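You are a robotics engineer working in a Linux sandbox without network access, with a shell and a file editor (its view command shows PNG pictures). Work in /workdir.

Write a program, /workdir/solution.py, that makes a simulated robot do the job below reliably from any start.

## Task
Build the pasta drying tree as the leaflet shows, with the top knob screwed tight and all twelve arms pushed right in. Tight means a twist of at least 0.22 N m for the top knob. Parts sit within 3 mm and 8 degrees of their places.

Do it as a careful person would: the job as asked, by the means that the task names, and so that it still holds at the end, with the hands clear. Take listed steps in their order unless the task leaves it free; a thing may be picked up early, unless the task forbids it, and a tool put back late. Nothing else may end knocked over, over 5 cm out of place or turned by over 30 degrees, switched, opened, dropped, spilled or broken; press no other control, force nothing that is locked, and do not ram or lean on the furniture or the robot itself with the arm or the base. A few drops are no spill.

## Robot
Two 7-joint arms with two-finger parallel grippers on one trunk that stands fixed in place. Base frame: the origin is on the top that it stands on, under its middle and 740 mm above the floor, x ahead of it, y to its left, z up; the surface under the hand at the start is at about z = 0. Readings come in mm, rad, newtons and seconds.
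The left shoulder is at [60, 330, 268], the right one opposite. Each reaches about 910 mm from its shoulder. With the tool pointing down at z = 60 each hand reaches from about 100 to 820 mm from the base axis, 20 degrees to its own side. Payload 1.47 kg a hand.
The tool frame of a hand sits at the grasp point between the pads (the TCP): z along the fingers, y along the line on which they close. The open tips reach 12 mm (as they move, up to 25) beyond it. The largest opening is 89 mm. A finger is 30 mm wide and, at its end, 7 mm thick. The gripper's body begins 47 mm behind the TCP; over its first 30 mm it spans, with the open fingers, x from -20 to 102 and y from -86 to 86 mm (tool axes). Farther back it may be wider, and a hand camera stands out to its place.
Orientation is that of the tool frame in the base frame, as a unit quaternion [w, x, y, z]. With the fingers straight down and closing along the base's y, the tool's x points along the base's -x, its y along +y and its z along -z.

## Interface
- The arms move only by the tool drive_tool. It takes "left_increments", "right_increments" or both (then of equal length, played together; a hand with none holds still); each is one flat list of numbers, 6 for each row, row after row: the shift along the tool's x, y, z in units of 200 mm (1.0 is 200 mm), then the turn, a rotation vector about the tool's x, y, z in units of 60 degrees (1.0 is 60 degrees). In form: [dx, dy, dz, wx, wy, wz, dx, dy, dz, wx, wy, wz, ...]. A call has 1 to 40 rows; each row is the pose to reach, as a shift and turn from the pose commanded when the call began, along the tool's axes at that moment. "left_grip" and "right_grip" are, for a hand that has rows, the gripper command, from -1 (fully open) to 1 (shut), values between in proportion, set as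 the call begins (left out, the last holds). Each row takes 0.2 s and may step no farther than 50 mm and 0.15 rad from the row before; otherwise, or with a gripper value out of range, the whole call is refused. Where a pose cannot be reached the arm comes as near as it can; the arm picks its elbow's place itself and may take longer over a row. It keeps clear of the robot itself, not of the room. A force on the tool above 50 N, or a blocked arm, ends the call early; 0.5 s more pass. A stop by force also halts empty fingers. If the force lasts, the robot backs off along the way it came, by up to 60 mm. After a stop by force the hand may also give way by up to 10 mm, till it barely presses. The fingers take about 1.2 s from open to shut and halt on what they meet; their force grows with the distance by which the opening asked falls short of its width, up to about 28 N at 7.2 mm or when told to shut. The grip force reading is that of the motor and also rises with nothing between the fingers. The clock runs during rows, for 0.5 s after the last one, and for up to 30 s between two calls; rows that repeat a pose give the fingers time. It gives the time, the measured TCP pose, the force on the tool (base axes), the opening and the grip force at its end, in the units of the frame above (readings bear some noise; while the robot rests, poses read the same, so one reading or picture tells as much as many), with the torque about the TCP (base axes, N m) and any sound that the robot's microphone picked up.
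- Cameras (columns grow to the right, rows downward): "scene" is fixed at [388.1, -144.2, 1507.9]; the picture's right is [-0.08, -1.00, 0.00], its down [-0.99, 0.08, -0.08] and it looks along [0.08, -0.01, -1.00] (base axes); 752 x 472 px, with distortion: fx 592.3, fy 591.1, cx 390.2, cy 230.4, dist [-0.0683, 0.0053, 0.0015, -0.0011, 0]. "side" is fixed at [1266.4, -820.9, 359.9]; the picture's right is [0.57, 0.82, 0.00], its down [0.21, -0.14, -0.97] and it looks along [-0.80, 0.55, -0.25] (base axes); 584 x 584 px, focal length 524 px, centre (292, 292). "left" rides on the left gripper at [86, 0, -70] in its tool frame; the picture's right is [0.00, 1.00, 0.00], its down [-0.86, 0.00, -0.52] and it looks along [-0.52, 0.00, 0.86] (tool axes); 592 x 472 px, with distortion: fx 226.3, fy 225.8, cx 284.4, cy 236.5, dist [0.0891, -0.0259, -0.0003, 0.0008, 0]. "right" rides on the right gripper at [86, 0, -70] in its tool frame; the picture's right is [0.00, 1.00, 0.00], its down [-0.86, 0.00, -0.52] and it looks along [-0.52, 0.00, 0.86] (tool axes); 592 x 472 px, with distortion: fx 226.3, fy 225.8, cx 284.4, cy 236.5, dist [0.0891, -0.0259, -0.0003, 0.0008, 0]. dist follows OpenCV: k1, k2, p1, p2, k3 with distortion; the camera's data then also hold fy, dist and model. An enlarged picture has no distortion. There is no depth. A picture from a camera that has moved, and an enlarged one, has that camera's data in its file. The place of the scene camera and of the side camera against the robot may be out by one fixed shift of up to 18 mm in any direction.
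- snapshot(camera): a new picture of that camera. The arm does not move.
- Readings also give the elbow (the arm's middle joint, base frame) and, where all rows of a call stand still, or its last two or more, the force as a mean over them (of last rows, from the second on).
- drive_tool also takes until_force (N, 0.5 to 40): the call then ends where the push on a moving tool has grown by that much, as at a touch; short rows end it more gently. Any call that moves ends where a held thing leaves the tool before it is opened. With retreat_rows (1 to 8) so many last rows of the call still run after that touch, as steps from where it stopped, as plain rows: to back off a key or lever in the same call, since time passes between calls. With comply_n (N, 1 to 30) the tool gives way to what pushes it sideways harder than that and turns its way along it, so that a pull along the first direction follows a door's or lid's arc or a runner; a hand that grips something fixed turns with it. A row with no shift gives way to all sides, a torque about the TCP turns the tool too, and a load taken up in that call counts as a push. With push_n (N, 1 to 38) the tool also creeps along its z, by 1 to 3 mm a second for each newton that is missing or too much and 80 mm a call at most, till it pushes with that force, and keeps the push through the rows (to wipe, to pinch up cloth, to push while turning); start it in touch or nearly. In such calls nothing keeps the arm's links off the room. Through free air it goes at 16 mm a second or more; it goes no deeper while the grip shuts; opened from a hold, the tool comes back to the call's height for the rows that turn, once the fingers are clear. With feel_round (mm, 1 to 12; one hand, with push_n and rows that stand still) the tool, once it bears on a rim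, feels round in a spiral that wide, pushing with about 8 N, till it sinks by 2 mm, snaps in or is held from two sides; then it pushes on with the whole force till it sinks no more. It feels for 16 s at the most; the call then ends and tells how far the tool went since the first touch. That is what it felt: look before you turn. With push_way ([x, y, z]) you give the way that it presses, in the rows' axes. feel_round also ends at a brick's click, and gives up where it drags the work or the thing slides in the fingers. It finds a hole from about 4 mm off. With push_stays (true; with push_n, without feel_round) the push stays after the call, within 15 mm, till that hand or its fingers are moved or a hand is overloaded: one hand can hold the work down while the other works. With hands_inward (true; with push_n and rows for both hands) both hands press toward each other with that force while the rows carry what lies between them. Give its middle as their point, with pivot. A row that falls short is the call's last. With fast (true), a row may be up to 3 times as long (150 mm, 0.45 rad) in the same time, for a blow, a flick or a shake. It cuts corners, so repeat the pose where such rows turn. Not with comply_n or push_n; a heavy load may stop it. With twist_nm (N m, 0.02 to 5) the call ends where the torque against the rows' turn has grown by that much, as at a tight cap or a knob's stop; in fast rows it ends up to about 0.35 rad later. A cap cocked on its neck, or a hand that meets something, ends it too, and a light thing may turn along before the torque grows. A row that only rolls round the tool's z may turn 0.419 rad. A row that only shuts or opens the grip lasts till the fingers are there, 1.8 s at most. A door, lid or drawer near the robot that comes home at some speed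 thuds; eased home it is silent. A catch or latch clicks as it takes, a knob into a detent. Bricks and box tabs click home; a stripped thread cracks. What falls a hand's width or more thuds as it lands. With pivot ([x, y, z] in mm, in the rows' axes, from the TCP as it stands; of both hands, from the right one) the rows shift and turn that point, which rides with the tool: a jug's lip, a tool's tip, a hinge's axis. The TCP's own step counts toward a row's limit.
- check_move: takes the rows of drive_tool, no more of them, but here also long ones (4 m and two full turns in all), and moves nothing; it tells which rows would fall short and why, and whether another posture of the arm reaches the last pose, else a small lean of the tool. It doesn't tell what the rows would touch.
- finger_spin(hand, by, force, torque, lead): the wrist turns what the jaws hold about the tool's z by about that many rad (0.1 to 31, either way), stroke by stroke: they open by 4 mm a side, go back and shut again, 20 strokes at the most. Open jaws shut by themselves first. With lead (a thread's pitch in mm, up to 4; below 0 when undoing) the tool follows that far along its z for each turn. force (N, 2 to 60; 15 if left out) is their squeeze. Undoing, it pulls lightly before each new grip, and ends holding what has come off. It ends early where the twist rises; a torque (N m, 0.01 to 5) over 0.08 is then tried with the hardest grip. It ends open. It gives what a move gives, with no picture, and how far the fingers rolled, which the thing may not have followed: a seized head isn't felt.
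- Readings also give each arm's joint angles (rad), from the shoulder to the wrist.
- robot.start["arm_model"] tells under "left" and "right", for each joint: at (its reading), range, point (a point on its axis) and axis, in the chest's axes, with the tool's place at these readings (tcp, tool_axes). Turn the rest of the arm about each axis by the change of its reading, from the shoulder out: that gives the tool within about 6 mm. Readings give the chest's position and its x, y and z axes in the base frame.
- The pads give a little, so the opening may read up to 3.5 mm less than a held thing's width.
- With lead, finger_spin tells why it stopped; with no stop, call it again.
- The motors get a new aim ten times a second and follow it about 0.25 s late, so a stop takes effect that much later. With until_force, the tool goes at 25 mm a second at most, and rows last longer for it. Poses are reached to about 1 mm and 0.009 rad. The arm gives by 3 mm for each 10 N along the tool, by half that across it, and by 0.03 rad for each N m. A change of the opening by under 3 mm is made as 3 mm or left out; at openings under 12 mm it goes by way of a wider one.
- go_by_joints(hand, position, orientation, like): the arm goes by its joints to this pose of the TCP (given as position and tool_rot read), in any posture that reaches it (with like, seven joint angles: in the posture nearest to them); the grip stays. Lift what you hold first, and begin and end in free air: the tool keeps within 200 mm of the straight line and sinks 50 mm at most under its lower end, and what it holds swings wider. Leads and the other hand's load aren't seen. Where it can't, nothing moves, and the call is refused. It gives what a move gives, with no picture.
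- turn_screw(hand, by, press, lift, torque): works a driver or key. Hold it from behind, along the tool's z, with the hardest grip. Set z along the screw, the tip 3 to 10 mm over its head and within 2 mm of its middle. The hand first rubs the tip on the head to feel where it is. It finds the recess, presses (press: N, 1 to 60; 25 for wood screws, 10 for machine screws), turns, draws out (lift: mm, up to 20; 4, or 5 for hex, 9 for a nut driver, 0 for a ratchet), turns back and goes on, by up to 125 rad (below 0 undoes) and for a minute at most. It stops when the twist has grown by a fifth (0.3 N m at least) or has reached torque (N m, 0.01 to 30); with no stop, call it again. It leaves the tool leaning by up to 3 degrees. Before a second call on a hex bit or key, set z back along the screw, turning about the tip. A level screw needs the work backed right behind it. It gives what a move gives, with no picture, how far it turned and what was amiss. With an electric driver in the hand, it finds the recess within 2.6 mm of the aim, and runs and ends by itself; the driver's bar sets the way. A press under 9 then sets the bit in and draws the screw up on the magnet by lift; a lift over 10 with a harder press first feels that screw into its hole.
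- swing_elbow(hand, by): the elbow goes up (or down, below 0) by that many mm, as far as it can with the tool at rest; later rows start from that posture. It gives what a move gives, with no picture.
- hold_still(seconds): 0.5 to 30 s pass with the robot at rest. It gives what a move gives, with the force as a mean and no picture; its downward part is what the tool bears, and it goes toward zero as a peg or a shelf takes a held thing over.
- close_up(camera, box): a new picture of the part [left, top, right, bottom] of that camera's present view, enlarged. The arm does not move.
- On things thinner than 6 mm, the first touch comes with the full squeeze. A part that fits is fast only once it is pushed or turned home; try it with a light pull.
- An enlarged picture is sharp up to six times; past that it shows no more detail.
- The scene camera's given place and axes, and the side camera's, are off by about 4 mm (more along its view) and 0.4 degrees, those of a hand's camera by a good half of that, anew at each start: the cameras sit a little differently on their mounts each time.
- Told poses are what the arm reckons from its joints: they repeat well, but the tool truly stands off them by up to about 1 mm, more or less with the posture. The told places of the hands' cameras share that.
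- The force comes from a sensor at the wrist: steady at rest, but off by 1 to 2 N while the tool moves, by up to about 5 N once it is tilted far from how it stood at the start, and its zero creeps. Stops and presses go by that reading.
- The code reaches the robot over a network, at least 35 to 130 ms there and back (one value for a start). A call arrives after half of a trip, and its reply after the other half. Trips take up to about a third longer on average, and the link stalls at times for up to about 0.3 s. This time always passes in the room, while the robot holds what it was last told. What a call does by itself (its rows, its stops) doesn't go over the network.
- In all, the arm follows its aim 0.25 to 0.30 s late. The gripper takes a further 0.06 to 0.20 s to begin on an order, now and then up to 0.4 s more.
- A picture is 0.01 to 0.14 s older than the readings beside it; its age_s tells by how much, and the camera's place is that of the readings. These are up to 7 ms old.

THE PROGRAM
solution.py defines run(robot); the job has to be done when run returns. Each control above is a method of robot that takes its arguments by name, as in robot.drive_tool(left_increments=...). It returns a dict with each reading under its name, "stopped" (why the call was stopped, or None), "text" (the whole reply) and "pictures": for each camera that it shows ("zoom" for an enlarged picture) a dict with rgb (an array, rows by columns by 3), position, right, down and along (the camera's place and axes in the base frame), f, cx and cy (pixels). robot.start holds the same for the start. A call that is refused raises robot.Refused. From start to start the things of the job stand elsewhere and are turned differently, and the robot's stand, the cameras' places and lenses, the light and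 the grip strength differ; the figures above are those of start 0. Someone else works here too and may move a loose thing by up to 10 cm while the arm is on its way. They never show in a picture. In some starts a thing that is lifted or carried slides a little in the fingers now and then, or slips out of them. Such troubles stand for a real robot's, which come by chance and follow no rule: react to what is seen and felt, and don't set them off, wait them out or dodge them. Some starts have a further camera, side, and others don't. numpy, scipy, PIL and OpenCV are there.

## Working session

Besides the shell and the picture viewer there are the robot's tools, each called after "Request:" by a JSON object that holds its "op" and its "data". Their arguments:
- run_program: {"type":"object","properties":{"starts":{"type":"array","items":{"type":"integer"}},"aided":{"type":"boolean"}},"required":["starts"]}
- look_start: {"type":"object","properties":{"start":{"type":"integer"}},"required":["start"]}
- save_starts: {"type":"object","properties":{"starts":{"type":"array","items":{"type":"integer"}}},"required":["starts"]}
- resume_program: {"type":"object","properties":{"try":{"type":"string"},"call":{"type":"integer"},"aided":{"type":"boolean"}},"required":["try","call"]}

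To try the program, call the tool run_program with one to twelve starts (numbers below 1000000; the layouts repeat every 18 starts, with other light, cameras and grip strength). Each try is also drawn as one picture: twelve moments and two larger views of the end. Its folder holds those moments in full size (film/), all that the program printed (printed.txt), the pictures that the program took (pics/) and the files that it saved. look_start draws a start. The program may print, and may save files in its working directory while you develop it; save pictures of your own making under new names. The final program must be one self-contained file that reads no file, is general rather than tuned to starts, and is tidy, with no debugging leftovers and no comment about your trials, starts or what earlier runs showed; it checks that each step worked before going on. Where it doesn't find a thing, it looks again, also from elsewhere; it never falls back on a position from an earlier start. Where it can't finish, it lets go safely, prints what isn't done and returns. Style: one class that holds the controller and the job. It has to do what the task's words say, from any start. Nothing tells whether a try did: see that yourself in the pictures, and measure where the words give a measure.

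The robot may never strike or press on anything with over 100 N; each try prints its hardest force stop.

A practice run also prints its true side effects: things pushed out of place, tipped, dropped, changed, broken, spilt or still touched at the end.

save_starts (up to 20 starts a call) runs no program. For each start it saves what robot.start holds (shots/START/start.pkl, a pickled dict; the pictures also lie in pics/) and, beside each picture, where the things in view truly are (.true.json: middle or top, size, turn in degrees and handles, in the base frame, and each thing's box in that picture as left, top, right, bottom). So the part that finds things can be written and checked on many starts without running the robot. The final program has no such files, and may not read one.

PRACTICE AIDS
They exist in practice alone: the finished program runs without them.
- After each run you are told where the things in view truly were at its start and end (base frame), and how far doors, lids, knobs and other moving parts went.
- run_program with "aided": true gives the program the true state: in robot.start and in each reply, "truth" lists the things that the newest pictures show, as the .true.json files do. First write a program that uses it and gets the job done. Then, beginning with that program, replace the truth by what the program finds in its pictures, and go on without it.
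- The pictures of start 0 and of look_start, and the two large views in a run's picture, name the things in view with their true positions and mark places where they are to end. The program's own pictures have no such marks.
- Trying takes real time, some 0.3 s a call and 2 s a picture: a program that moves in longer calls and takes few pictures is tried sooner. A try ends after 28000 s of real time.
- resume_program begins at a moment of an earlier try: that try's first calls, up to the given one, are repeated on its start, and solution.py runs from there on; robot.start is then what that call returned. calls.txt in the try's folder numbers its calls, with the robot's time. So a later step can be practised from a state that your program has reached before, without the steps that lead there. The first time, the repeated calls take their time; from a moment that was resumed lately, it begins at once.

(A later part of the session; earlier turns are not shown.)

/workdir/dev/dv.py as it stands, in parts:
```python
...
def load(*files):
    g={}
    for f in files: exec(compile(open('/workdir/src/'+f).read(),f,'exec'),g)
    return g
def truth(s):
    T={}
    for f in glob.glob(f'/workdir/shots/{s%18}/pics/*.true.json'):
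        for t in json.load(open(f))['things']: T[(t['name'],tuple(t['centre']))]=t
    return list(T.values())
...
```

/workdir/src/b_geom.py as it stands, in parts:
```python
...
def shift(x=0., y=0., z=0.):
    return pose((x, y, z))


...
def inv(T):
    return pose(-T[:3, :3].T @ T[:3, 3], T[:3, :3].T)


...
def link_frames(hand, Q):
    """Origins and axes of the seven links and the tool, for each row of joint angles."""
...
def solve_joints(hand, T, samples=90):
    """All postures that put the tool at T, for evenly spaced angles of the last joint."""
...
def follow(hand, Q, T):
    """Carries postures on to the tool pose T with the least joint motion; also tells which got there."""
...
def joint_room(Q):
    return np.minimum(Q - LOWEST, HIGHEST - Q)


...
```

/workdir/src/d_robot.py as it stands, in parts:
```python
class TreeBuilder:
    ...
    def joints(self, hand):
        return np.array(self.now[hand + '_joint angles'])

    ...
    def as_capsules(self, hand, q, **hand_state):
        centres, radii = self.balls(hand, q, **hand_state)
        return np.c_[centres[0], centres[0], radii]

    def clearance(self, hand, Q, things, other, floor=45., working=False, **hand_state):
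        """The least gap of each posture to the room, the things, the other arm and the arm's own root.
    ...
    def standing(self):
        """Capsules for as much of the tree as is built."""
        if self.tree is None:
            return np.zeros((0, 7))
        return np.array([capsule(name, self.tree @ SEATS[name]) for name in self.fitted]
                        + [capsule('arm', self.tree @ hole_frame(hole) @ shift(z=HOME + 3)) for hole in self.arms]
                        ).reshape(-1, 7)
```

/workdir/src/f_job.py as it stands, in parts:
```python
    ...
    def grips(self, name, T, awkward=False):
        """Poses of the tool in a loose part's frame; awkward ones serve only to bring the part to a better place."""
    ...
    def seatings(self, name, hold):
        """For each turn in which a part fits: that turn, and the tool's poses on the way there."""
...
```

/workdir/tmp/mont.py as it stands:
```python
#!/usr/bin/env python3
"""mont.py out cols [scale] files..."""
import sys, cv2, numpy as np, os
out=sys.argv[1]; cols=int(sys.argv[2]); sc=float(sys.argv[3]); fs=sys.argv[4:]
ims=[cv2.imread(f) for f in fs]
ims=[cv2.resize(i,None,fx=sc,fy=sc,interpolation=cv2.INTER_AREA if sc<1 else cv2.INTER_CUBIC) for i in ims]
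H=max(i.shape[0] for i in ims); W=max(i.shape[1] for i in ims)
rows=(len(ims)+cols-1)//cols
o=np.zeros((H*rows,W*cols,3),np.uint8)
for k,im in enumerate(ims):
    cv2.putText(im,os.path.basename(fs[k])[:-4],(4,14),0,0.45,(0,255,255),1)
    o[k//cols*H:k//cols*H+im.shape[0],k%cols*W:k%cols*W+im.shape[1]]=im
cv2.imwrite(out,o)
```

```bash
cd /workdir; cut -c1-230 runs/016_start12/printed.txt | sed -n '1,200p' | awk '/== fit the wand/{p=1} p' | head -80; echo ------; cut -c1-200 runs/016_start0/printed.txt | awk '/== fit the cherry/{p=1} p' | head -40; ls runs/016_start12 runs/016_start0
```

```text
75 106 == fit the wand cpu 26 real 114
75 106 fetch wand [('left', inf), ('right', 3.1)]
80 113 measure wand [ 520.32 -138.95   20.5 ] [128.85   0.  ] [0.96, 0.8] (0.97, 20.3, 0.5) True
83 120 take right wand [ 0.06 -0.4  -0.08] 9.9
90 130   hold right wand [0.12 0.1  0.05] [-0.08  0.01  0.  ] [0.62] [1.76 0.22 4.21] [-0.18 -2.08  0.  ] [1.]
90 130   locate right [0.12 1.19 0.19] [ 0. -0. -0.] [0.54 1.  ]
94 135   ! drive_tool stopped in row 7 (right hand): the force on the tool changed by as much as was asked
94 135 seat wand -4.06 21.94 [-1.2 -0.8  1.1]
94 135     6 [ 0.4  0.2 -4.1] [-0.2 -0.3 -0.3] [ 0.8 -0.6  1.2]
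95 136     6 [ 0.1  0.1 -4.1] [-0.4  0.1  0.1] [ 1.1 -1.3  6.7]
96 137     6 [ 0.6  0.2 -3.9] [-0.2 -0.1  0. ] [ 1.1 -1.4  6. ]
97 138     6 [ 0.7 -0.1 -3.8] [-0.3 -0.1  0.1] [ 2.3 -1.6  6.2]
98 139     6 [-0.3  0.1 -4.1] [-0.3  0.1  0.1] [ 0.2 -1.2  7. ]
99 140     6 [-0.6  0.3 -4. ] [-0.1  0.3  0.3] [-0.  -1.3  5.7]
99 140     0 [-0.6  0.3 -4. ] [-0.1  0.3  0.3] [-0.  -1.3  5.7]
100 141     0 [ 0.5  0.6 -3. ] [ 0.   0.2 -0.2] [-0.2 -0.2 -0.2]
102 143   hold right wand [-0.    0.04  0.08] [-0.08 -0.01  0.  ] [1.] [0.92 0.02 0.71] [-0.11 -0.87  0.  ] [1.]
102 143   locate right [0.25 1.05 0.09] [-0. -0. -0.] [0.55 1.  ]
106 148   ! drive_tool stopped in row 6 (right hand): the force on the tool changed by as much as was asked
106 148 seat wand -3.9 22.1 [-1.  -0.7  1.1]
106 148     6 [-0.1 -1.  -3.9] [-0.5 -0.1  0.1] [ 0.5 -0.5  1.1]
107 149     6 [-0.4 -0.8 -4.2] [-0.2  0.4 -0.3] [ 0.6 -1.5  6.9]
108 150     6 [-0.1 -0.6 -4. ] [-0.2  0.  -0.3] [ 0.5 -2.5  6.6]
109 151     6 [ 0.2 -0.8 -3.9] [-0.5 -0.1 -0.1] [ 0.4 -1.6  6.5]
110 152     6 [-0.9 -0.2 -3.9] [ 0.   0.4 -0.1] [-0.5 -1.1  6. ]
111 153     6 [-0.8  0.1 -3.8] [-0.2  0.4  0. ] [-0.1 -0.5  5.6]
111 153     0 [-0.8  0.1 -3.8] [-0.2  0.4  0. ] [-0.1 -0.5  5.6]
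112 154     0 [ 1.2  0.5 -3.1] [ 0.3 -0.1 -0. ] [ 0.3 -0.3  0.2]
114 155   hold right wand [-0.07 -0.05  0.07] [-0.02 -0.02  0.  ] [1.] [ 0.88 -0.06  0.67] [-0.04 -0.89  0.  ] [1.]
114 155   locate right [0.1  1.27 0.07] [-0. -0. -0.] [0.54 1.  ]
118 161   ! drive_tool stopped in row 7 (right hand): the force on the tool changed by as much as was asked
118 161 seat wand -4.04 21.96 [-1.4 -0.8  0.7]
118 161     6 [ 0.   0.4 -4. ] [ 0.3 -0.1  0.3] [ 0.3 -0.   0.1]
119 162     6 [ 0.1  0.4 -4. ] [-0.1 -0.1  0.1] [ 0.4 -0.4  6. ]
120 163     6 [ 0.2  0.1 -3.9] [-0.2 -0.1  0. ] [-0.4 -1.2  5.9]
121 164     6 [ 0.3  0.2 -4.1] [-0.2  0.  -0. ] [ 0.8 -0.6  5.6]
122 165     6 [-0.5  0.5 -4. ] [-0.1  0.2 -0.2] [-1.  -0.8  5.6]
123 166     6 [-1.   0.3 -4. ] [-0.3  0.3 -0. ] [-0.3 -0.3  4.8]
124 167     6 [-0.8  0.5 -4.1] [0.1 0.1 0.1] [-0.9 -0.3  7.9]
124 167     0 [-0.8  0.5 -4.1] [0.1 0.1 0.1] [-0.9 -0.3  7.9]
125 168     0 [ 0.8 -0.4 -3. ] [ 0.2 -0.2 -0. ] [-0.4  0.8 -0.5]
127 169   hold right wand [-0.03 -0.07  0.07] [ 0.04 -0.01  0.  ] [1.] [ 0.64 -0.07  0.65] [ 0.03 -0.65  0.  ] [1.]
127 169   locate right [0.01 1.09 0.14] [-0. -0. -0.] [0.54 1.  ]
131 174   ! drive_tool stopped in row 6 (right hand): the force on the tool changed by as much as was asked
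131 174 seat wand -4.11 21.89 [-0.9 -0.8  1.1]
131 174     6 [-0.8  0.5 -4.1] [ 0.3  0.2 -0.3] [ 0.1 -0.1  1. ]
132 175     6 [-0.7  0.4 -4.1] [-0.1  0.  -0.2] [-0.8 -0.4  6. ]
133 176     6 [-0.5  0.5 -4.2] [ 0.1 -0.1 -0.1] [-0.8  0.8  5.6]
134 177     6 [-0.3  0.4 -4.2] [ 0.1  0.2 -0.1] [0.3 0.3 5. ]
135 178     6 [-0.2  0.2 -4.1] [-0.  0. -0.] [0.8 0.2 7.9]
136 180     6 [-0.8  0.1 -4.1] [-0.2  0.1 -0.1] [-0.8  0.1  8.6]
137 181     6 [-1.2  0.2 -4.2] [-0.1  0.1 -0.1] [-1.4  0.7  7.9]
137 181     0 [-1.2  0.2 -4.2] [-0.1  0.1 -0.1] [-1.4  0.7  7.9]
138 182     0 [ 1.8 -1.  -3.1] [-0.1 -0.2 -0. ] [-0.3  0.   0.1]
Could not fit the wand: the wand does not go in
139 183 == fit the wand cpu 27 real 193
142 186   hold right wand [ 0.01 -0.    0.09] [-0.   -0.01  0.  ] [1.] [ 0.79 -0.01  0.81] [-0.01 -0.75  0.  ] [1.]
142 186   locate right [0.13 1.1  0.16] [-0. -0. -0.] [0.54 1.  ]
146 191   ! drive_tool stopped in row 7 (right hand): the force on the tool changed by as much as was asked
146 191 seat wand -4.13 21.87 [-1.  -0.8  1.5]
146 191     6 [-0.9  0.1 -4.1] [-0.3  0.3 -0. ] [ 0.3 -0.   1.3]
147 192     6 [-0.9  0.3 -4.2] [-0.1  0.  -0.1] [-0.6 -0.9  6.4]
148 193     6 [-0.3  0.4 -4.2] [-0.1 -0.1 -0.1] [-0.6 -0.   5.6]
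149 194     6 [ 0.   0.4 -4.2] [-0.  0. -0.] [-0.  -0.4  5.3]
150 195     6 [-1.   0.2 -4.1] [-0.   0.1  0. ] [-0.3  0.1  5.9]
151 196     6 [-1.3  0.3 -4.1] [ 0.   0.1 -0. ] [-1.1 -0.3  5.3]
152 198     6 [ 0.5  0.4 -4.1] [ 0.2 -0.3 -0.3] [0.4 0.2 5. ]
153 198     6 [ 0.5  0.1 -4.1] [ 0.  -0.3  0.3] [ 1.3 -0.1  8.3]
154 200     6 [ 0.5  0.2 -4.2] [-0.1 -0.2  0.2] [ 1.7 -0.5  9. ]
155 201     6 [-1.1 -0.6 -4.2] [-0.3  0.3  0.3] [ 0.1 -0.8  9.2]
156 202     6 [-1.2 -0.3 -4.1] [-0.2  0.2  0.1] [-1.  -0.5  8.4]
157 204     6 [ 0.5 -1.5 -4.3] [-0.5 -0.2  0. ] [ 2.1 -0.8  8.4]
158 205     6 [ 0.7 -1.3 -4.2] [-0.4 -0.2 -0. ] [ 1.8 -2.   9. ]
159 207     6 [-1.9 -1.  -4.5] [-0.4  0.4  0.4] [-1.2 -0.5  7.9]
160 208     6 [-1.9 -1.1 -4.4] [-0.5  0.3  0.1] [-1.5 -0.3  8.6]
160 208     0 [-1.9 -1.1 -4.4] [-0.5  0.3  0.1] [-1.5 -0.3  8.6]
161 209     0 [ 1.  -0.9 -3.3] [ 0.1 -0.   0.2] [ 0.  -0.3  0. ]
163 210   hold right wand [-0.2  -0.04  0.01] [ 0.05 -0.04  0.  ] [1.] [ 0.66 -0.04  0.18] [ 0.06 -0.79  0.  ] [1.]
163 210   locate right [0.25 1.42 0.12] [-0. -0. -0.] [0.55 1.  ]
167 216   ! drive_tool stopped in row 7 (right hand): the force on the tool changed by as much as was asked
------
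160 214 == fit the cherry cpu 24 real 232
160 214 fetch cherry [('right', inf)]
160 214 fetch cherry [('right', 1.1)]
163 218 measure cherry [ 610.65 -289.68   14.  ] [8.29 0.  ] [0.68] False True
166 225 take right cherry [-0.02  0.28  0.4 ] 57.7
Could not fit the cherry: the cherry is not in the right hand as it should be
168 227 == fit the cherry cpu 25 real 243
168 227 glance [ 610. -290.    0.] right 0.37
169 228   ! go_by_joints stopped (right hand): the held thing left the tool
Could not fit the cherry: the right arm met something
170 229 == fit the cherry cpu 25 real 245
170 229 glance [ 610. -290.    0.] right 0.37
177 236   found [('cherry', 0.86), ('walnut', 1.0), ('arm', 0.98), ('arm', 0.97), ('arm', 1.0), ('arm', 0.92), ('arm', 1.0), ('arm', 0.94), ('arm', 0.92), ('arm', 0.92), ('arm', 0.93), ('arm', 0.71), 
177 236 fetch cherry [('right', inf)]
177 236 fetch cherry [('right', 1.0)]
180 242 measure cherry [ 623.77 -301.79   14.  ] [-32.89   0.  ] [0.64] False True
183 249 take right cherry [-0.11  0.06 -0.6 ] 58.0
188 254   hold right cherry [-0.37  0.08 -0.23] [ 0.02 -0.    0.64] [0.45] [-1.67  0.11  0.28] [ 0.06  0.57 -7.76] [0.67]
190 258   ! drive_tool stopped in row 11 (right hand): the force on the tool changed by as much as was asked
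192 261 fetch cherry [('right', inf)]
Could not fit the cherry: the cherry is out of reach
192 261 == fit the cherry cpu 29 real 276
192 261 fetch cherry [('right', inf)]
192 261 fetch cherry [('right', 0.4)]
195 265 measure cherry [ 441.04 -479.65   14.  ] [-26.13   0.  ] [0.76] False True
198 271 take right cherry [ 0.07 -0.35 -0.9 ] 58.0
203 276   hold right cherry [-0.6  -0.04  0.44] [-0.05  0.04 -0.54] [0.59] [-1.37  0.16  0.72] [ 0.01  0.66 -0.28] [0.74]
205 280   ! drive_tool stopped in row 11 (right hand): the force on the tool changed by as much as was asked
207 284 fetch cherry [('left', inf), ('right', inf)]
Could not fit the cherry: the cherry is out of reach
207 284 == fit the cherry cpu 30 real 297
207 284 fetch cherry [('left', inf), ('right', inf)]
207 284 fetch cherry [('left', 0.8), ('right', 0.5)]
210 286 measure cherry [399.66 -48.86  14.  ] [36.92  0.  ] [0.79] False True
213 293 take right cherry [ 0.08 -0.97 -0.4 ] 58.0
219 301   hold right cherry [-0.71  0.09 -0.11] [-0.08  0.16 -0.05] [0.73] [-0.79  0.1  -0.2 ] [-0.12  0.52 -0.77] [0.72]
221 305   ! drive_tool stopped in row 11 (right hand): the force on the tool changed by as much as was asked
223 308 fetch cherry [('right', inf)]
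Could not fit the cherry: the cherry is out of reach
223 308 == fit the cherry cpu 31 real 320
runs/016_start0:
calls.txt
ck0000.pkl
ck0034.pkl
ck0058.pkl
ck0069.pkl
ck0160.pkl
ck0168.pkl
ck0170.pkl
ck0192.pkl
ck0207.pkl
ck0223.pkl
ck0238.pkl
film
film.png
fit0039_1.jpg
fit0049_2.jpg
fit0049_3.jpg
fit0058_4.jpg
fit0064_5.jpg
fit0083_6.jpg
fit0093_7.jpg
fit0093_8.jpg
fit0115_0.jpg
fit0115_9.jpg
fit0137_1.jpg
fit0137_2.jpg
fit0163_3.jpg
fit0180_4.jpg
fit0188_5.jpg
fit0195_6.jpg
fit0203_7.jpg
fit0210_8.jpg
fit0219_9.jpg
fit0226_0.jpg
fit0234_1.jpg
fit0246_2.jpg
fit0254_3.jpg
pics
printed.txt
solution.py

runs/016_start12:
calls.txt
ck0000.pkl
ck0047.pkl
ck0075.pkl
ck0139.pkl
ck0224.pkl
ck0264.pkl
ck0282.pkl
ck0298.pkl
ck0301.pkl
ck0357.pkl
ck0397.pkl
ck0406.pkl
film
film.png
fit0057_1.jpg
fit0066_2.jpg
fit0066_3.jpg
fit0075_4.jpg
fit0080_5.jpg
fit0090_6.jpg
fit0090_7.jpg
fit0102_8.jpg
fit0102_9.jpg
fit0114_0.jpg
fit0114_1.jpg
fit0127_2.jpg
fit0127_3.jpg
fit0142_4.jpg
fit0142_5.jpg
fit0163_6.jpg
fit0163_7.jpg
fit0183_8.jpg
fit0183_9.jpg
fit0203_0.jpg
fit0203_1.jpg
fit0227_2.jpg
fit0227_3.jpg
fit0267_4.jpg
fit0278_5.jpg
fit0285_6.jpg
fit0294_7.jpg
fit0301_8.jpg
fit0397_9.jpg
fit0406_0.jpg
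fit0415_1.jpg
pics
printed.txt
solution.py
```

View /workdir/start0/pics/000_scene.png

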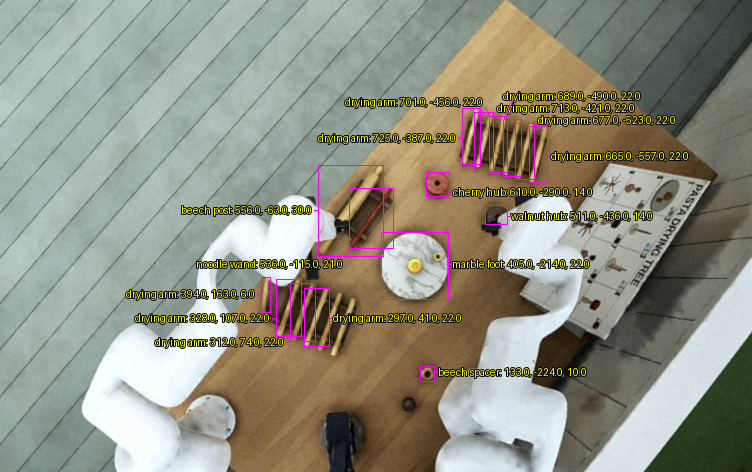

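```bash
cd /workdir; grep -v '^[0-9]* [0-9]*     [06] ' runs/016_start12/printed.txt | cut -c1-200 | awk '/^167 216/{p=1} p' | head -90; echo ------; grep -v '^[0-9]* [0-9]*     [06] ' runs/016_start0/printed.txt | cut -c1-200 | awk '/== fit the post/{p=1} /== fit the cherry/{p=0} p' | head -60
```

```text
167 216   ! drive_tool stopped in row 7 (right hand): the force on the tool changed by as much as was asked
167 216 seat wand -4.1 21.9 [-0.8 -1.   0.9]
183 234   hold right wand [-0.12 -0.    0.01] [ 0.04 -0.02  0.  ] [1.] [0.64 0.01 0.1 ] [ 0.05 -0.68  0.  ] [1.]
183 234   locate right [0.01 0.67 0.15] [ 0. -0. -0.] [0.53 1.  ]
187 240   ! drive_tool stopped in row 7 (right hand): the force on the tool changed by as much as was asked
187 240 seat wand -4.17 21.83 [-1.1 -0.9  1.1]
203 258   hold right wand [-0.31  0.04  0.  ] [-0.01 -0.05  0.  ] [1.] [0.67 0.04 0.19] [-0.01 -0.92  0.  ] [1.]
203 258   locate right [0.12 1.5  0.08] [-0. -0. -0.] [0.54 1.  ]
207 264   ! drive_tool stopped in row 6 (right hand): the force on the tool changed by as much as was asked
207 264 seat wand -3.92 22.08 [-0.8 -0.4  1.3]
Could not fit the wand: the wand does not go in
224 284 == fit the wand cpu 28 real 311
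227 287   hold right wand [-0.12  0.03  0.05] [-0.03 -0.03  0.  ] [1.] [0.84 0.03 0.6 ] [-0.04 -0.91  0.  ] [1.]
227 287   locate right [0.08 1.18 0.1 ] [-0. -0. -0.] [0.53 1.  ]
231 292   ! drive_tool stopped in row 6 (right hand): the force on the tool changed by as much as was asked
231 292 seat wand -4.16 21.84 [-1.2 -1.1  0.8]
255 326   ! drive_tool stopped in row 8 (right hand): the force on the tool changed by as much as was asked
255 326 seat wand -21.17 4.83 [-1.3 -0.1  0.4]
261 333   ! drive_tool stopped in row 3 (right hand): the force on the tool changed by as much as was asked
261 333 seat wand -23.91 2.09 [-2.   0.5  1.1]
264 337 == fit the cherry cpu 28 real 371
264 337 fetch cherry [('right', inf)]
264 337 fetch cherry [('right', 0.6)]
267 341 measure cherry [ 525.37 -378.38   14.  ] [5.27 0.  ] [0.75] False True
270 348 take right cherry [ 0.13  0.62 -0.5 ] 57.6
278 358   hold right cherry [ 0.13  0.12 -0.26] [-0.08 -0.09 -0.68] [0.6] [-0.69  0.18 -0.18] [-0.05  0.73 -0.32] [0.67]
280 362   ! drive_tool stopped in row 11 (right hand): the force on the tool changed by as much as was asked
282 365 fetch cherry [('left', inf), ('right', inf)]
Could not fit the cherry: the cherry is out of reach
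282 365 == fit the cherry cpu 29 real 396
282 365 fetch cherry [('left', inf), ('right', inf)]
282 365 fetch cherry [('left', 1.3), ('right', 0.5)]
285 368 measure cherry [ 421.04 -119.79   14.  ] [66.9  0. ] [0.76] False True
287 373   ! drive_tool stopped in row 14 (right hand): the force on the tool changed by as much as was asked
289 376 take right cherry [ 0.18  0.05 -4.  ] 57.9
294 381   hold right cherry [-0.44 -0.01  0.31] [-0.13  0.05 -0.73] [0.53] [-0.52  0.22 -0.12] [-0.11 -0.05 -1.21] [0.66]
296 384   ! drive_tool stopped in row 4 (right hand): the force on the tool changed by as much as was asked
298 387 fetch cherry [('left', inf), ('right', inf)]
Could not fit the cherry: the cherry is out of reach
298 387 == fit the cherry cpu 31 real 418
298 387 fetch cherry [('left', inf), ('right', inf)]
298 387 fetch cherry [('left', 1.1), ('right', 0.5)]
301 390 measure cherry [408.42 -87.66  14.  ] [51.82  0.  ] [0.34] False True
Could not fit the cherry: the cherry is not where it was
301 390 == fit the cherry cpu 31 real 421
301 390 glance [410. -80.   0.] left 0.5
309 400   found [('arm', 1.0), ('arm', 1.0), ('arm', 1.0), ('arm', 1.0), ('arm', 1.0), ('arm', 1.0), ('arm', 0.92), ('knob', 1.0)]
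309 400 glance [-50.  60.   0.] right 2.36
317 411   found [('arm', 0.98), ('arm', 0.93), ('arm', 0.99), ('arm', 0.88), ('knob', 0.89)]
317 411 glance [-180.  570.    0.] left 0.85
325 425   found []
325 425 glance [-600.  280.    0.] left 1.42
330 430   found [('arm', 0.83)]
330 430 glance [-600.  690.    0.] left 1.41
335 436   found [('spacer', 0.75)]
335 436 glance [-600.  690.    0.] left 1.51
340 443   found [('spacer', 0.69)]
340 443 glance [-280.  690.    0.] left 0.07
345 449   found []
345 449 glance [ 660. -480.    0.] right 1.9
351 456   found [('walnut', 0.95), ('arm', 1.0), ('arm', 1.0), ('arm', 0.97), ('arm', 0.94), ('arm', 0.86), ('arm', 0.91)]
351 456 glance [ 150. -510.    0.] right 0.93
357 464   found [('arm', 0.71)]
Could not fit the cherry: the cherry is nowhere to be seen
357 464 == fit the cherry cpu 51 real 503
357 464 glance [-600.  200.    0.] left 1.49
362 471   found []
362 471 glance [-110. -110.    0.] right 1.24
370 481   found [('arm', 0.95), ('arm', 0.93), ('arm', 0.87)]
370 481 glance [130. 360.   0.] left 1.62
376 490   found []
376 490 glance [-600.  690.    0.] left 2.1
382 497   found []
382 497 glance [-600.  490.    0.] left 1.33
387 503   found [('arm', 0.75), ('arm', 0.74)]
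387 503 glance [ 390. -100.    0.] left 0.95
393 512   found [('cherry', 0.73), ('arm', 1.0), ('arm', 1.0), ('arm', 1.0), ('arm', 1.0), ('arm', 1.0), ('arm', 0.97), ('arm', 0.7), ('knob', 1.0)]
393 512 fetch cherry [('left', inf), ('right', inf)]
393 512 fetch cherry [('left', 1.3), ('right', 1.6)]
397 520 measure cherry [409.66 -88.9   14.  ] [6.74 0.  ] [0.32] False True
Could not fit the cherry: the cherry is not where it was
397 520 == fit the cherry cpu 66 real 565
397 520 glance [410. -90.   0.] left 0.31
403 526   found [('cherry', 0.71), ('arm', 1.0), ('arm', 1.0), ('arm', 1.0), ('arm', 1.0), ('arm', 1.0), ('arm', 0.95), ('arm', 0.94), ('knob', 1.0)]
403 526 fetch cherry [('left', inf), ('right', inf)]
403 526 fetch cherry [('left', 1.0), ('right', 1.6)]
406 533 measure cherry [412.4  -88.43  14.  ] [-19.32   0.  ] [0.35] False True
Could not fit the cherry: the cherry is not where it was
406 533 == fit the cherry cpu 70 real 579
406 533 glance [410. -90.   0.] left 0.16
------
34 43 == fit the post cpu 19 real 55
34 43 fetch post [('left', 3.7), ('right', 2.5)]
39 54 measure post [555.36 -62.54  28.34] [140.84   1.3 ] [0.73, 0.61, 0.88] (0.88, 28.3, 1.3) True
42 60 take right post [ 0.04  0.44 -0.43] 28.1
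49 68   hold right post [ 0.66  0.03 -0.14] [ 0.    0.11 -1.39] [0.89] [ 0.52  0.02 -0.3 ] [ 0.    0.29 -2.52] [0.8]
49 68   locate right [ 2.26 -1.36 -0.95] [-0.   -0.   -0.14] [0.72 0.9 ]
53 76   ! drive_tool stopped in row 17 (right hand): the force on the tool changed by as much as was asked
53 76 seat post -25.58 -0.58 [-1.  -0.1  1.5]
58 82 post stands [ 2.2   2.26 -2.03] [ 0.54 -0.47 -0.22] [0.64]
58 82 == fit the wand cpu 19 real 88
58 82 fetch wand [('left', inf), ('right', 1.7)]
64 89 measure wand [ 531.  -112.3    7. ] [140.9   0. ] [0.84, 0.9] (0.93, 18.3, -0.6) True
66 93   ! drive_tool stopped in row 12 (right hand): the force on the tool changed by as much as was asked
67 94 take right wand [ 4.68 -0.55 -6.12] 26.1
Could not fit the wand: the right hand did not get hold of the wand
69 96 == fit the wand cpu 20 real 98
69 96 glance [ 530. -110.    0.] right 1.07
77 105   found [('cherry', 0.94), ('walnut', 0.73), ('wand', 0.87), ('arm', 1.0), ('arm', 0.91), ('arm', 0.93), ('arm', 0.98), ('arm', 1.0), ('arm', 0.95), ('arm', 0.95), ('arm', 1.0), ('arm', 1.0), (
77 105 fetch wand [('left', inf), ('right', 2.6)]
83 117 measure wand [ 534.92 -114.7    18.54] [140.76  -0.19] [0.86, 0.84, 0.95] (0.95, 18.5, -0.2) True
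86 123 take right wand [0.15 0.16 0.02] 9.9
93 132   hold right wand [ 0.7  -0.14  0.24] [0.1  0.08 0.  ] [0.76] [ 2.1  -0.13  3.09] [ 0.15 -1.28  0.  ] [0.98]
93 132   locate right [ 2.54 -1.15 -0.25] [ 0.  0. -0.] [0.53 0.98]
97 138   ! drive_tool stopped in row 6 (right hand): the force on the tool changed by as much as was asked
97 138 seat wand -2.81 23.19 [-1.7  0.6  1.7]
115 158   hold right wand [-0.14 -0.01  0.01] [ 0.1  -0.03  0.  ] [1.] [0.78 0.02 0.36] [ 0.15 -0.89  0.  ] [1.]
115 158   locate right [ 2.36 -1.11 -0.22] [0. 0. 0.] [0.54 1.  ]
119 163   ! drive_tool stopped in row 6 (right hand): the force on the tool changed by as much as was asked
119 163 seat wand -3.11 22.89 [-1.7  0.4  1.5]
137 184   hold right wand [-0.28  0.05 -0.02] [ 0.04 -0.04  0.  ] [1.] [0.73 0.08 0.13] [ 0.08 -0.97  0.  ] [1.]
137 184   locate right [ 2.23 -0.99 -0.23] [ 0.  0. -0.] [0.54 1.  ]
141 189   ! drive_tool stopped in row 6 (right hand): the force on the tool changed by as much as was asked
141 189 seat wand -3.11 22.89 [-1.6  0.5  1.8]
157 210   ! drive_tool stopped in row 12 (right hand): the force on the tool changed by as much as was asked
157 210 seat wand -29.45 -3.45 [-1.1  1.5  1.9]
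```

```bash
cd /workdir; python3 tmp/mont.py tmp/m.png 3 1 runs/016_start12/fit0090_7.jpg runs/016_start12/fit0227_3.jpg runs/016_start0/fit0093_8.jpg runs/016_start0/fit0137_2.jpg runs/016_start0/fit0188_5.jpg runs/016_start0/fit0195_6.jpg; python3 -c "
from PIL import Image; print(Image.open('/workdir/tmp/m.png').size)"
```

```text
(1776, 952)
```

View /workdir/tmp/m.png

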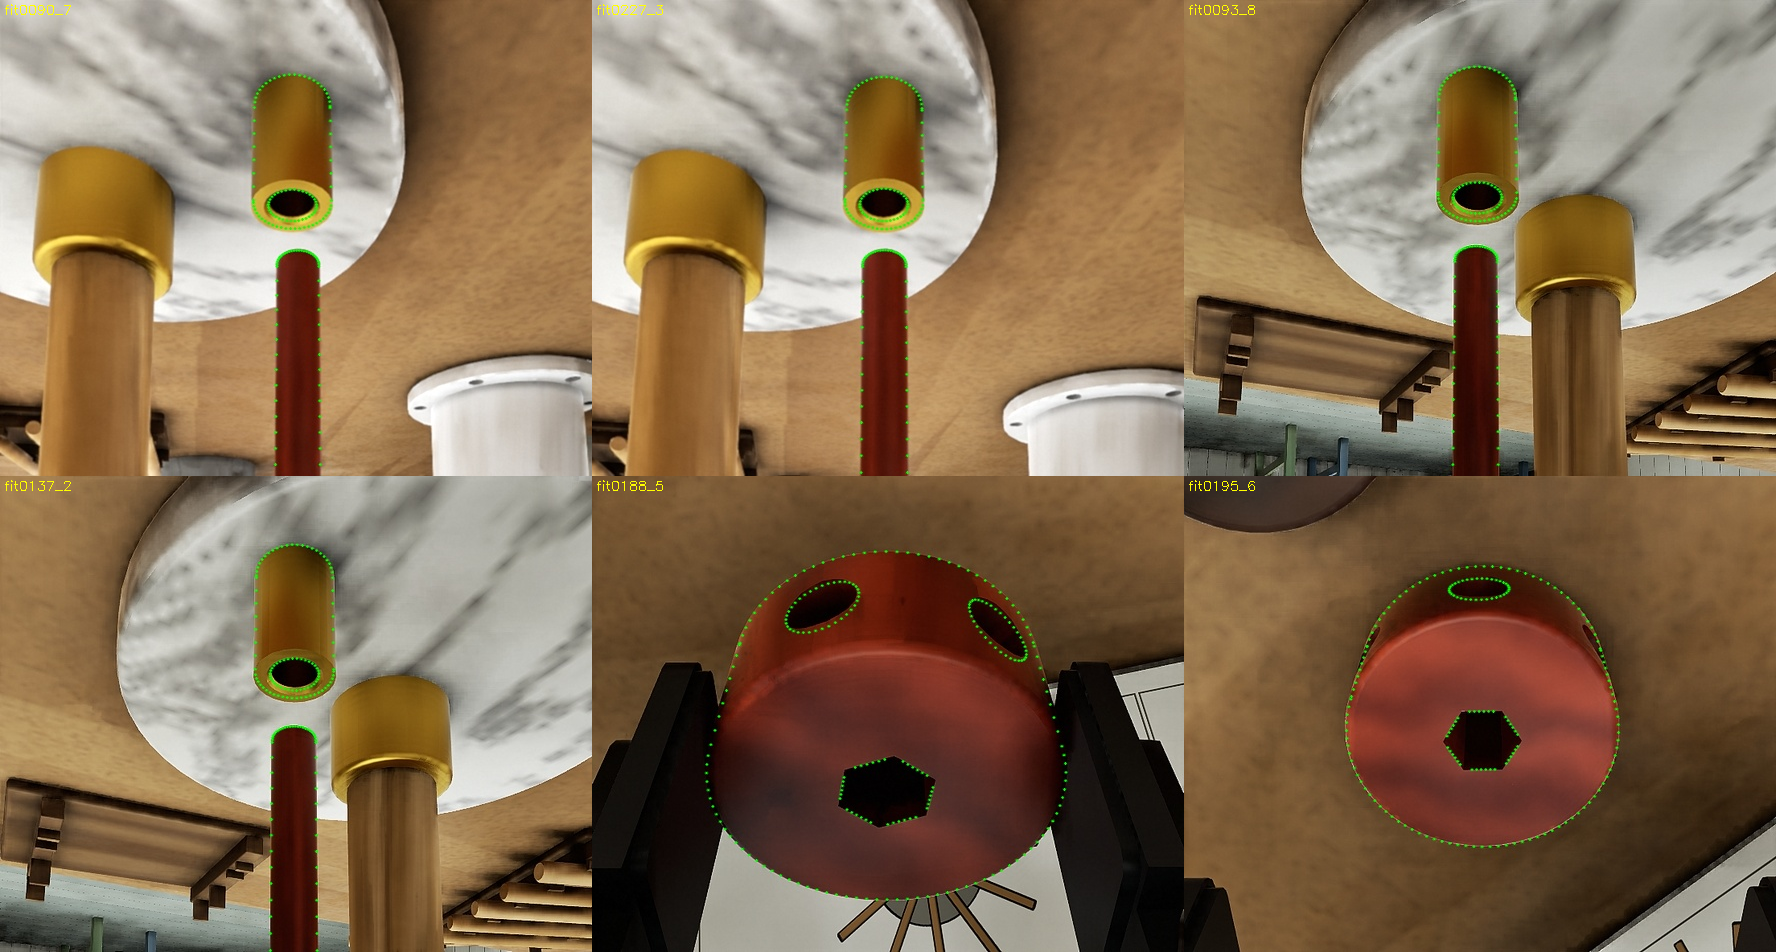

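```bash
cd /workdir; sed -n '164,172p' runs/016_start0/calls.txt | cut -c1-300; ls runs/016_start0/pics | tail -60 | head -30; cat runs/016_start0/pics/$(ls runs/016_start0/pics | grep json | tail -1); python3 tmp/mont.py tmp/m.png 3 1 runs/016_start12/fit0285_6.jpg runs/016_start12/fit0294_7.jpg runs/016_start12/fit0301_8.jpg runs/016_start0/fit0064_5.jpg runs/016_start0/fit0083_6.jpg runs/016_start0/fit0039_1.jpg
```

```text
164 219.7 s drive_tool
165 223.1 s drive_tool
166 224.9 s drive_tool
167 225.9 s drive_tool
168 227.1 s drive_tool
169 227.9 s go_by_joints
170 228.9 s drive_tool
171 230.5 s go_by_joints
172 232.1 s go_by_joints
030_right.json
030_right.png
031_zoom.json
031_zoom.png
036_right.json
036_right.png
038_right.json
038_right.png
039_zoom.json
039_zoom.png
046_zoom.json
046_zoom.png
058_zoom.json
058_zoom.png
070_zoom.json
070_zoom.png
077_zoom.json
077_zoom.png
089_right.json
089_right.png
091_right.json
091_right.png
093_zoom.json
093_zoom.png
100_zoom.json
100_zoom.png
113_zoom.json
113_zoom.png
138_zoom.json
138_zoom.png
{"position": [561.9, -383.1, 186.6], "right": [-0.2578, -0.9662, -0.004], "down": [-0.8325, 0.22, 0.5086], "along": [-0.4906, 0.1344, -0.861], "f": 745.5, "cx": 300.6, "cy": 77.4, "age_s": 0.13}
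```

View /workdir/tmp/m.png

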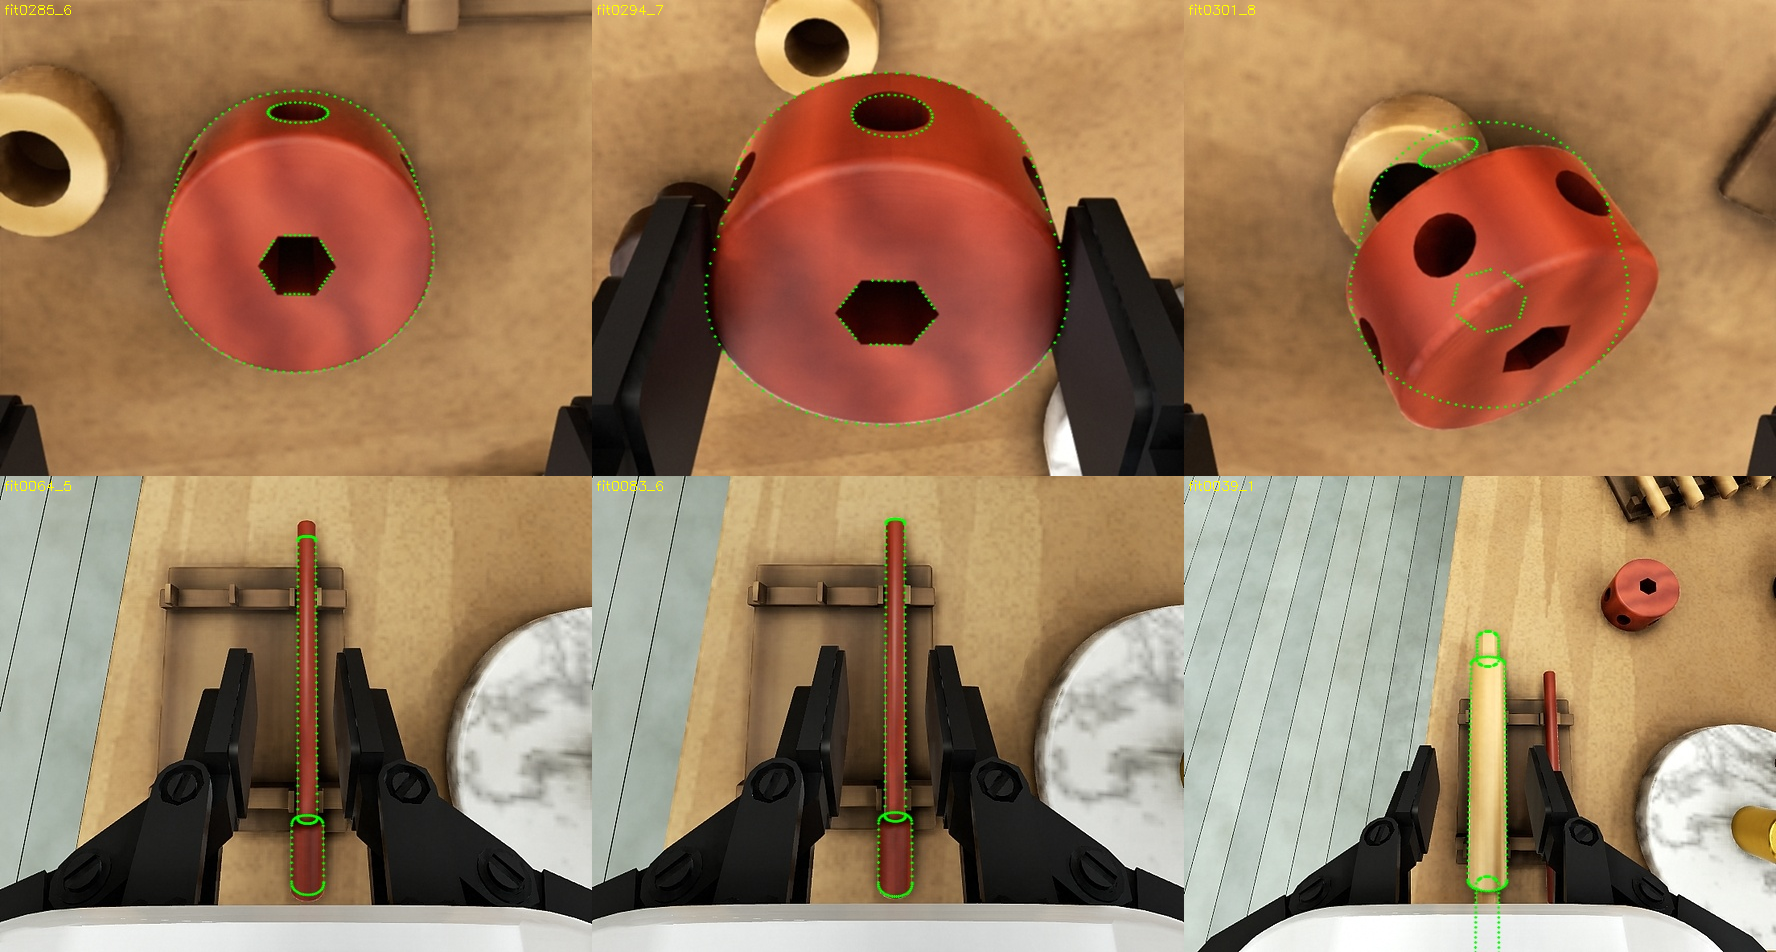

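```bash
cd /workdir; cat >> dev/dv.py <<'EOF'
ALL='a_head.py b_geom.py b_parts.py c_vision.py c_find.py c_room.py'.split()
def builder(ck):
    """an offline builder from a checkpoint"""
    from types import SimpleNamespace as NS
    g={}; src=''.join(open(f'/workdir/src/{n}.py').read() for n in 'a_head b_geom b_parts c_vision c_find c_room d_robot e_see f_job g_arms h_main'.split())
    exec(compile(src,'all','exec'),g)
    D=pickle.load(open(ck,'rb')); b=g['TreeBuilder'](NS(start=D['now'])); b.__dict__.update(D)
    if b.room is not None: b.room=np.float64(b.room)
    b.log=lambda *a: print(*a); b.draw=lambda *a: None
    return b,NS(**g)
EOF
cat > tmp/t1.py <<'EOF'
import sys; sys.path.insert(0,'/workdir/dev')
from dv import *
b,G=builder('/workdir/runs/016_start0/ck0160.pkl')
name='cherry'; hand='right'
hold=G.inv(b.grips(name,G.shift(z=22))[0])
print(b.tree, b.standing())
for spin,poses in b.seatings(name,hold):
    Q=G.solve_joints(hand,poses[0],45); Q=Q[(G.link_frames(hand,Q)[0][:,3,2]>300)&(G.joint_room(Q).min(1)>.12)]
    other=b.as_capsules('left',b.joints('left'))[:4]
    out=[]
    for i,T in enumerate(poses):
        if not len(Q): break
        Q,there=G.follow(hand,Q,T)
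        gap=b.clearance(hand,Q,b.standing(),other,30*(i==0),i>0,load=(name,hold))
        out.append((T[2,3].round(),there.sum(),gap.max().round(1)))
    print(np.degrees(spin),len(Q),out)
EOF
python3 tmp/t1.py
```

```text
[[   0.29    0.96    0.    406.24]
 [  -0.96    0.29    0.   -213.53]
 [   0.      0.      1.      0.  ]
 [   0.      0.      0.      1.  ]] [[ 406.24 -213.53   23.    406.24 -213.53  290.     14.  ]
 [ 423.99 -272.93   22.    423.99 -272.93  194.      8.  ]]
0.0 38 [(np.float64(394.0), np.int64(38), np.float64(38.4)), (np.float64(359.0), np.int64(38), np.float64(99.4)), (np.float64(250.0), np.int64(38), np.float64(-5.7))]
59.99999999999999 39 [(np.float64(394.0), np.int64(39), np.float64(38.4)), (np.float64(359.0), np.int64(39), np.float64(99.4)), (np.float64(250.0), np.int64(39), np.float64(-5.7))]
119.99999999999999 38 [(np.float64(394.0), np.int64(38), np.float64(38.4)), (np.float64(359.0), np.int64(38), np.float64(99.4)), (np.float64(250.0), np.int64(38), np.float64(-5.7))]
180.0 39 [(np.float64(394.0), np.int64(39), np.float64(38.4)), (np.float64(359.0), np.int64(39), np.float64(99.4)), (np.float64(250.0), np.int64(39), np.float64(-5.7))]
239.99999999999997 35 [(np.float64(394.0), np.int64(35), np.float64(38.4)), (np.float64(359.0), np.int64(35), np.float64(99.4)), (np.float64(250.0), np.int64(35), np.float64(-5.7))]
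300.0 35 [(np.float64(394.0), np.int64(35), np.float64(38.4)), (np.float64(359.0), np.int64(35), np.float64(99.4)), (np.float64(250.0), np.int64(35), np.float64(-5.7))]
```

```bash
cd /workdir; head -24 runs/016_start12/printed.txt | cut -c1-420;  ls runs/016_start12/pics | grep png | head -30 | tr '\n' ' '; python3 - <<'EOF'
import sys; sys.path.insert(0,'/workdir/dev')
from dv import *
print([(t['name'],t['centre']) for t in truth(12) if 'arm' not in t['name']])
EOF
```

```text
0 0 == look for the parts cpu 1 real 0
2 2 calibrate left [ 1.29 -1.02 -3.5 ] [0.96]
3 2 calibrate right [ 0.35 -0.18  0.45] [1.]
9 7 glance [ 470. -260.    0.] right 0.54
15 13   found [('foot', 0.93), ('post', 0.78), ('cherry', 0.8), ('walnut', 0.85), ('wand', 0.89), ('arm', 0.74), ('knob', 1.0)]
15 13 glance [100.  90.   0.] left 0.36
20 22   found [('arm', 0.99), ('arm', 0.99), ('arm', 0.95), ('arm', 1.0), ('arm', 1.0), ('knob', 1.0)]
20 22 glance [ 700. -570.    0.] right 1.46
26 31   found [('cherry', 0.87), ('arm', 1.0), ('arm', 0.94), ('arm', 0.99), ('arm', 0.99), ('arm', 0.88), ('arm', 0.94)]
26 31 glance [-80. -50.   0.] left 1.43
31 40   found [('arm', 0.91)]
31 40 glance [ 170. -590.    0.] right 0.78
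37 49   found [('arm', 0.82)]
37 49 glance [-180.  -60.    0.] right 3.9
47 63   found [('spacer', 0.8)]
47 63 loose [('arm', [155.0, -33.0, 22.0], 0.98), ('arm', [176.0, 46.0, 6.0], 0.89), ('arm', [181.0, -8.0, 22.0], 0.93), ('arm', [207.0, 17.0, 22.0], 0.98), ('arm', [237.0, 42.0, 6.0], 0.99), ('arm', [263.0, 68.0, 6.0], 0.98), ('arm', [297.0, -564.0, 6.0], 0.81), ('arm', [588.0, -21.0, 6.0], 0.7), ('arm', [657.0, -474.0, 22.0], 0.99), ('arm', [683.0, -449.0, 22.0], 0.99), ('arm', [708.0, -424.0, 22.0], 0.98), ('arm',
47 63 == stand the foot cpu 25 real 77
47 63 site [ 354.75 -303.17    0.  ] 2.05 0.0 [inf inf inf inf 2.4 1.7 1.3 1.  5.2 1.7 2.  inf inf inf inf]
47 63 == fit the post cpu 25 real 77
47 63 fetch post [('left', 4.0), ('right', 3.3)]
57 80 measure post [550.49 -91.55  30.2 ] [128.66   0.  ] [0.91, 0.55] (0.92, 29.1, 0.6) True
60 86 take right post [0.25 0.04 0.21] 27.9
66 94   hold right post [0.37 0.05 0.  ] [-0.01  0.05 -0.97] [0.86] [0.36 0.06 0.09] [ 0.    0.08 -1.09] [0.86]
66 94   locate right [ 0.65 -2.49 -0.87] [ 0.   -0.   -0.96] [0.79 0.86]
000_left.png 000_right.png 000_scene.png 000_side.png 002_left.png 003_right.png 004_left.png 006_left.png 007_right.png 010_right.png 014_right.png 016_right.png 017_zoom.png 020_left.png 022_left.png 023_zoom.png 027_right.png 029_right.png 030_zoom.png 033_left.png 035_left.png 036_zoom.png 040_right.png 042_right.png 043_zoom.png 052_right.png 054_right.png 055_zoom.png 069_zoom.png 081_zoom.png [('marble foot', [353.0, -303.0, 22.0]), ('beech post', [551.0, -92.0, 30.0]), ('noodle wand', [521.0, -139.0, 21.0]), ('beech spacer', [402.0, -65.0, 10.0]), ('cherry hub', [525.0, -379.0, 14.0]), ('walnut hub', [584.0, -522.0, 14.0])]
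```

```bash
cd /workdir; python3 tmp/mont.py tmp/m.png 3 1 runs/016_start12/pics/{017,023,030,036,043,055}_zoom.png
```

```text
(no output)
```

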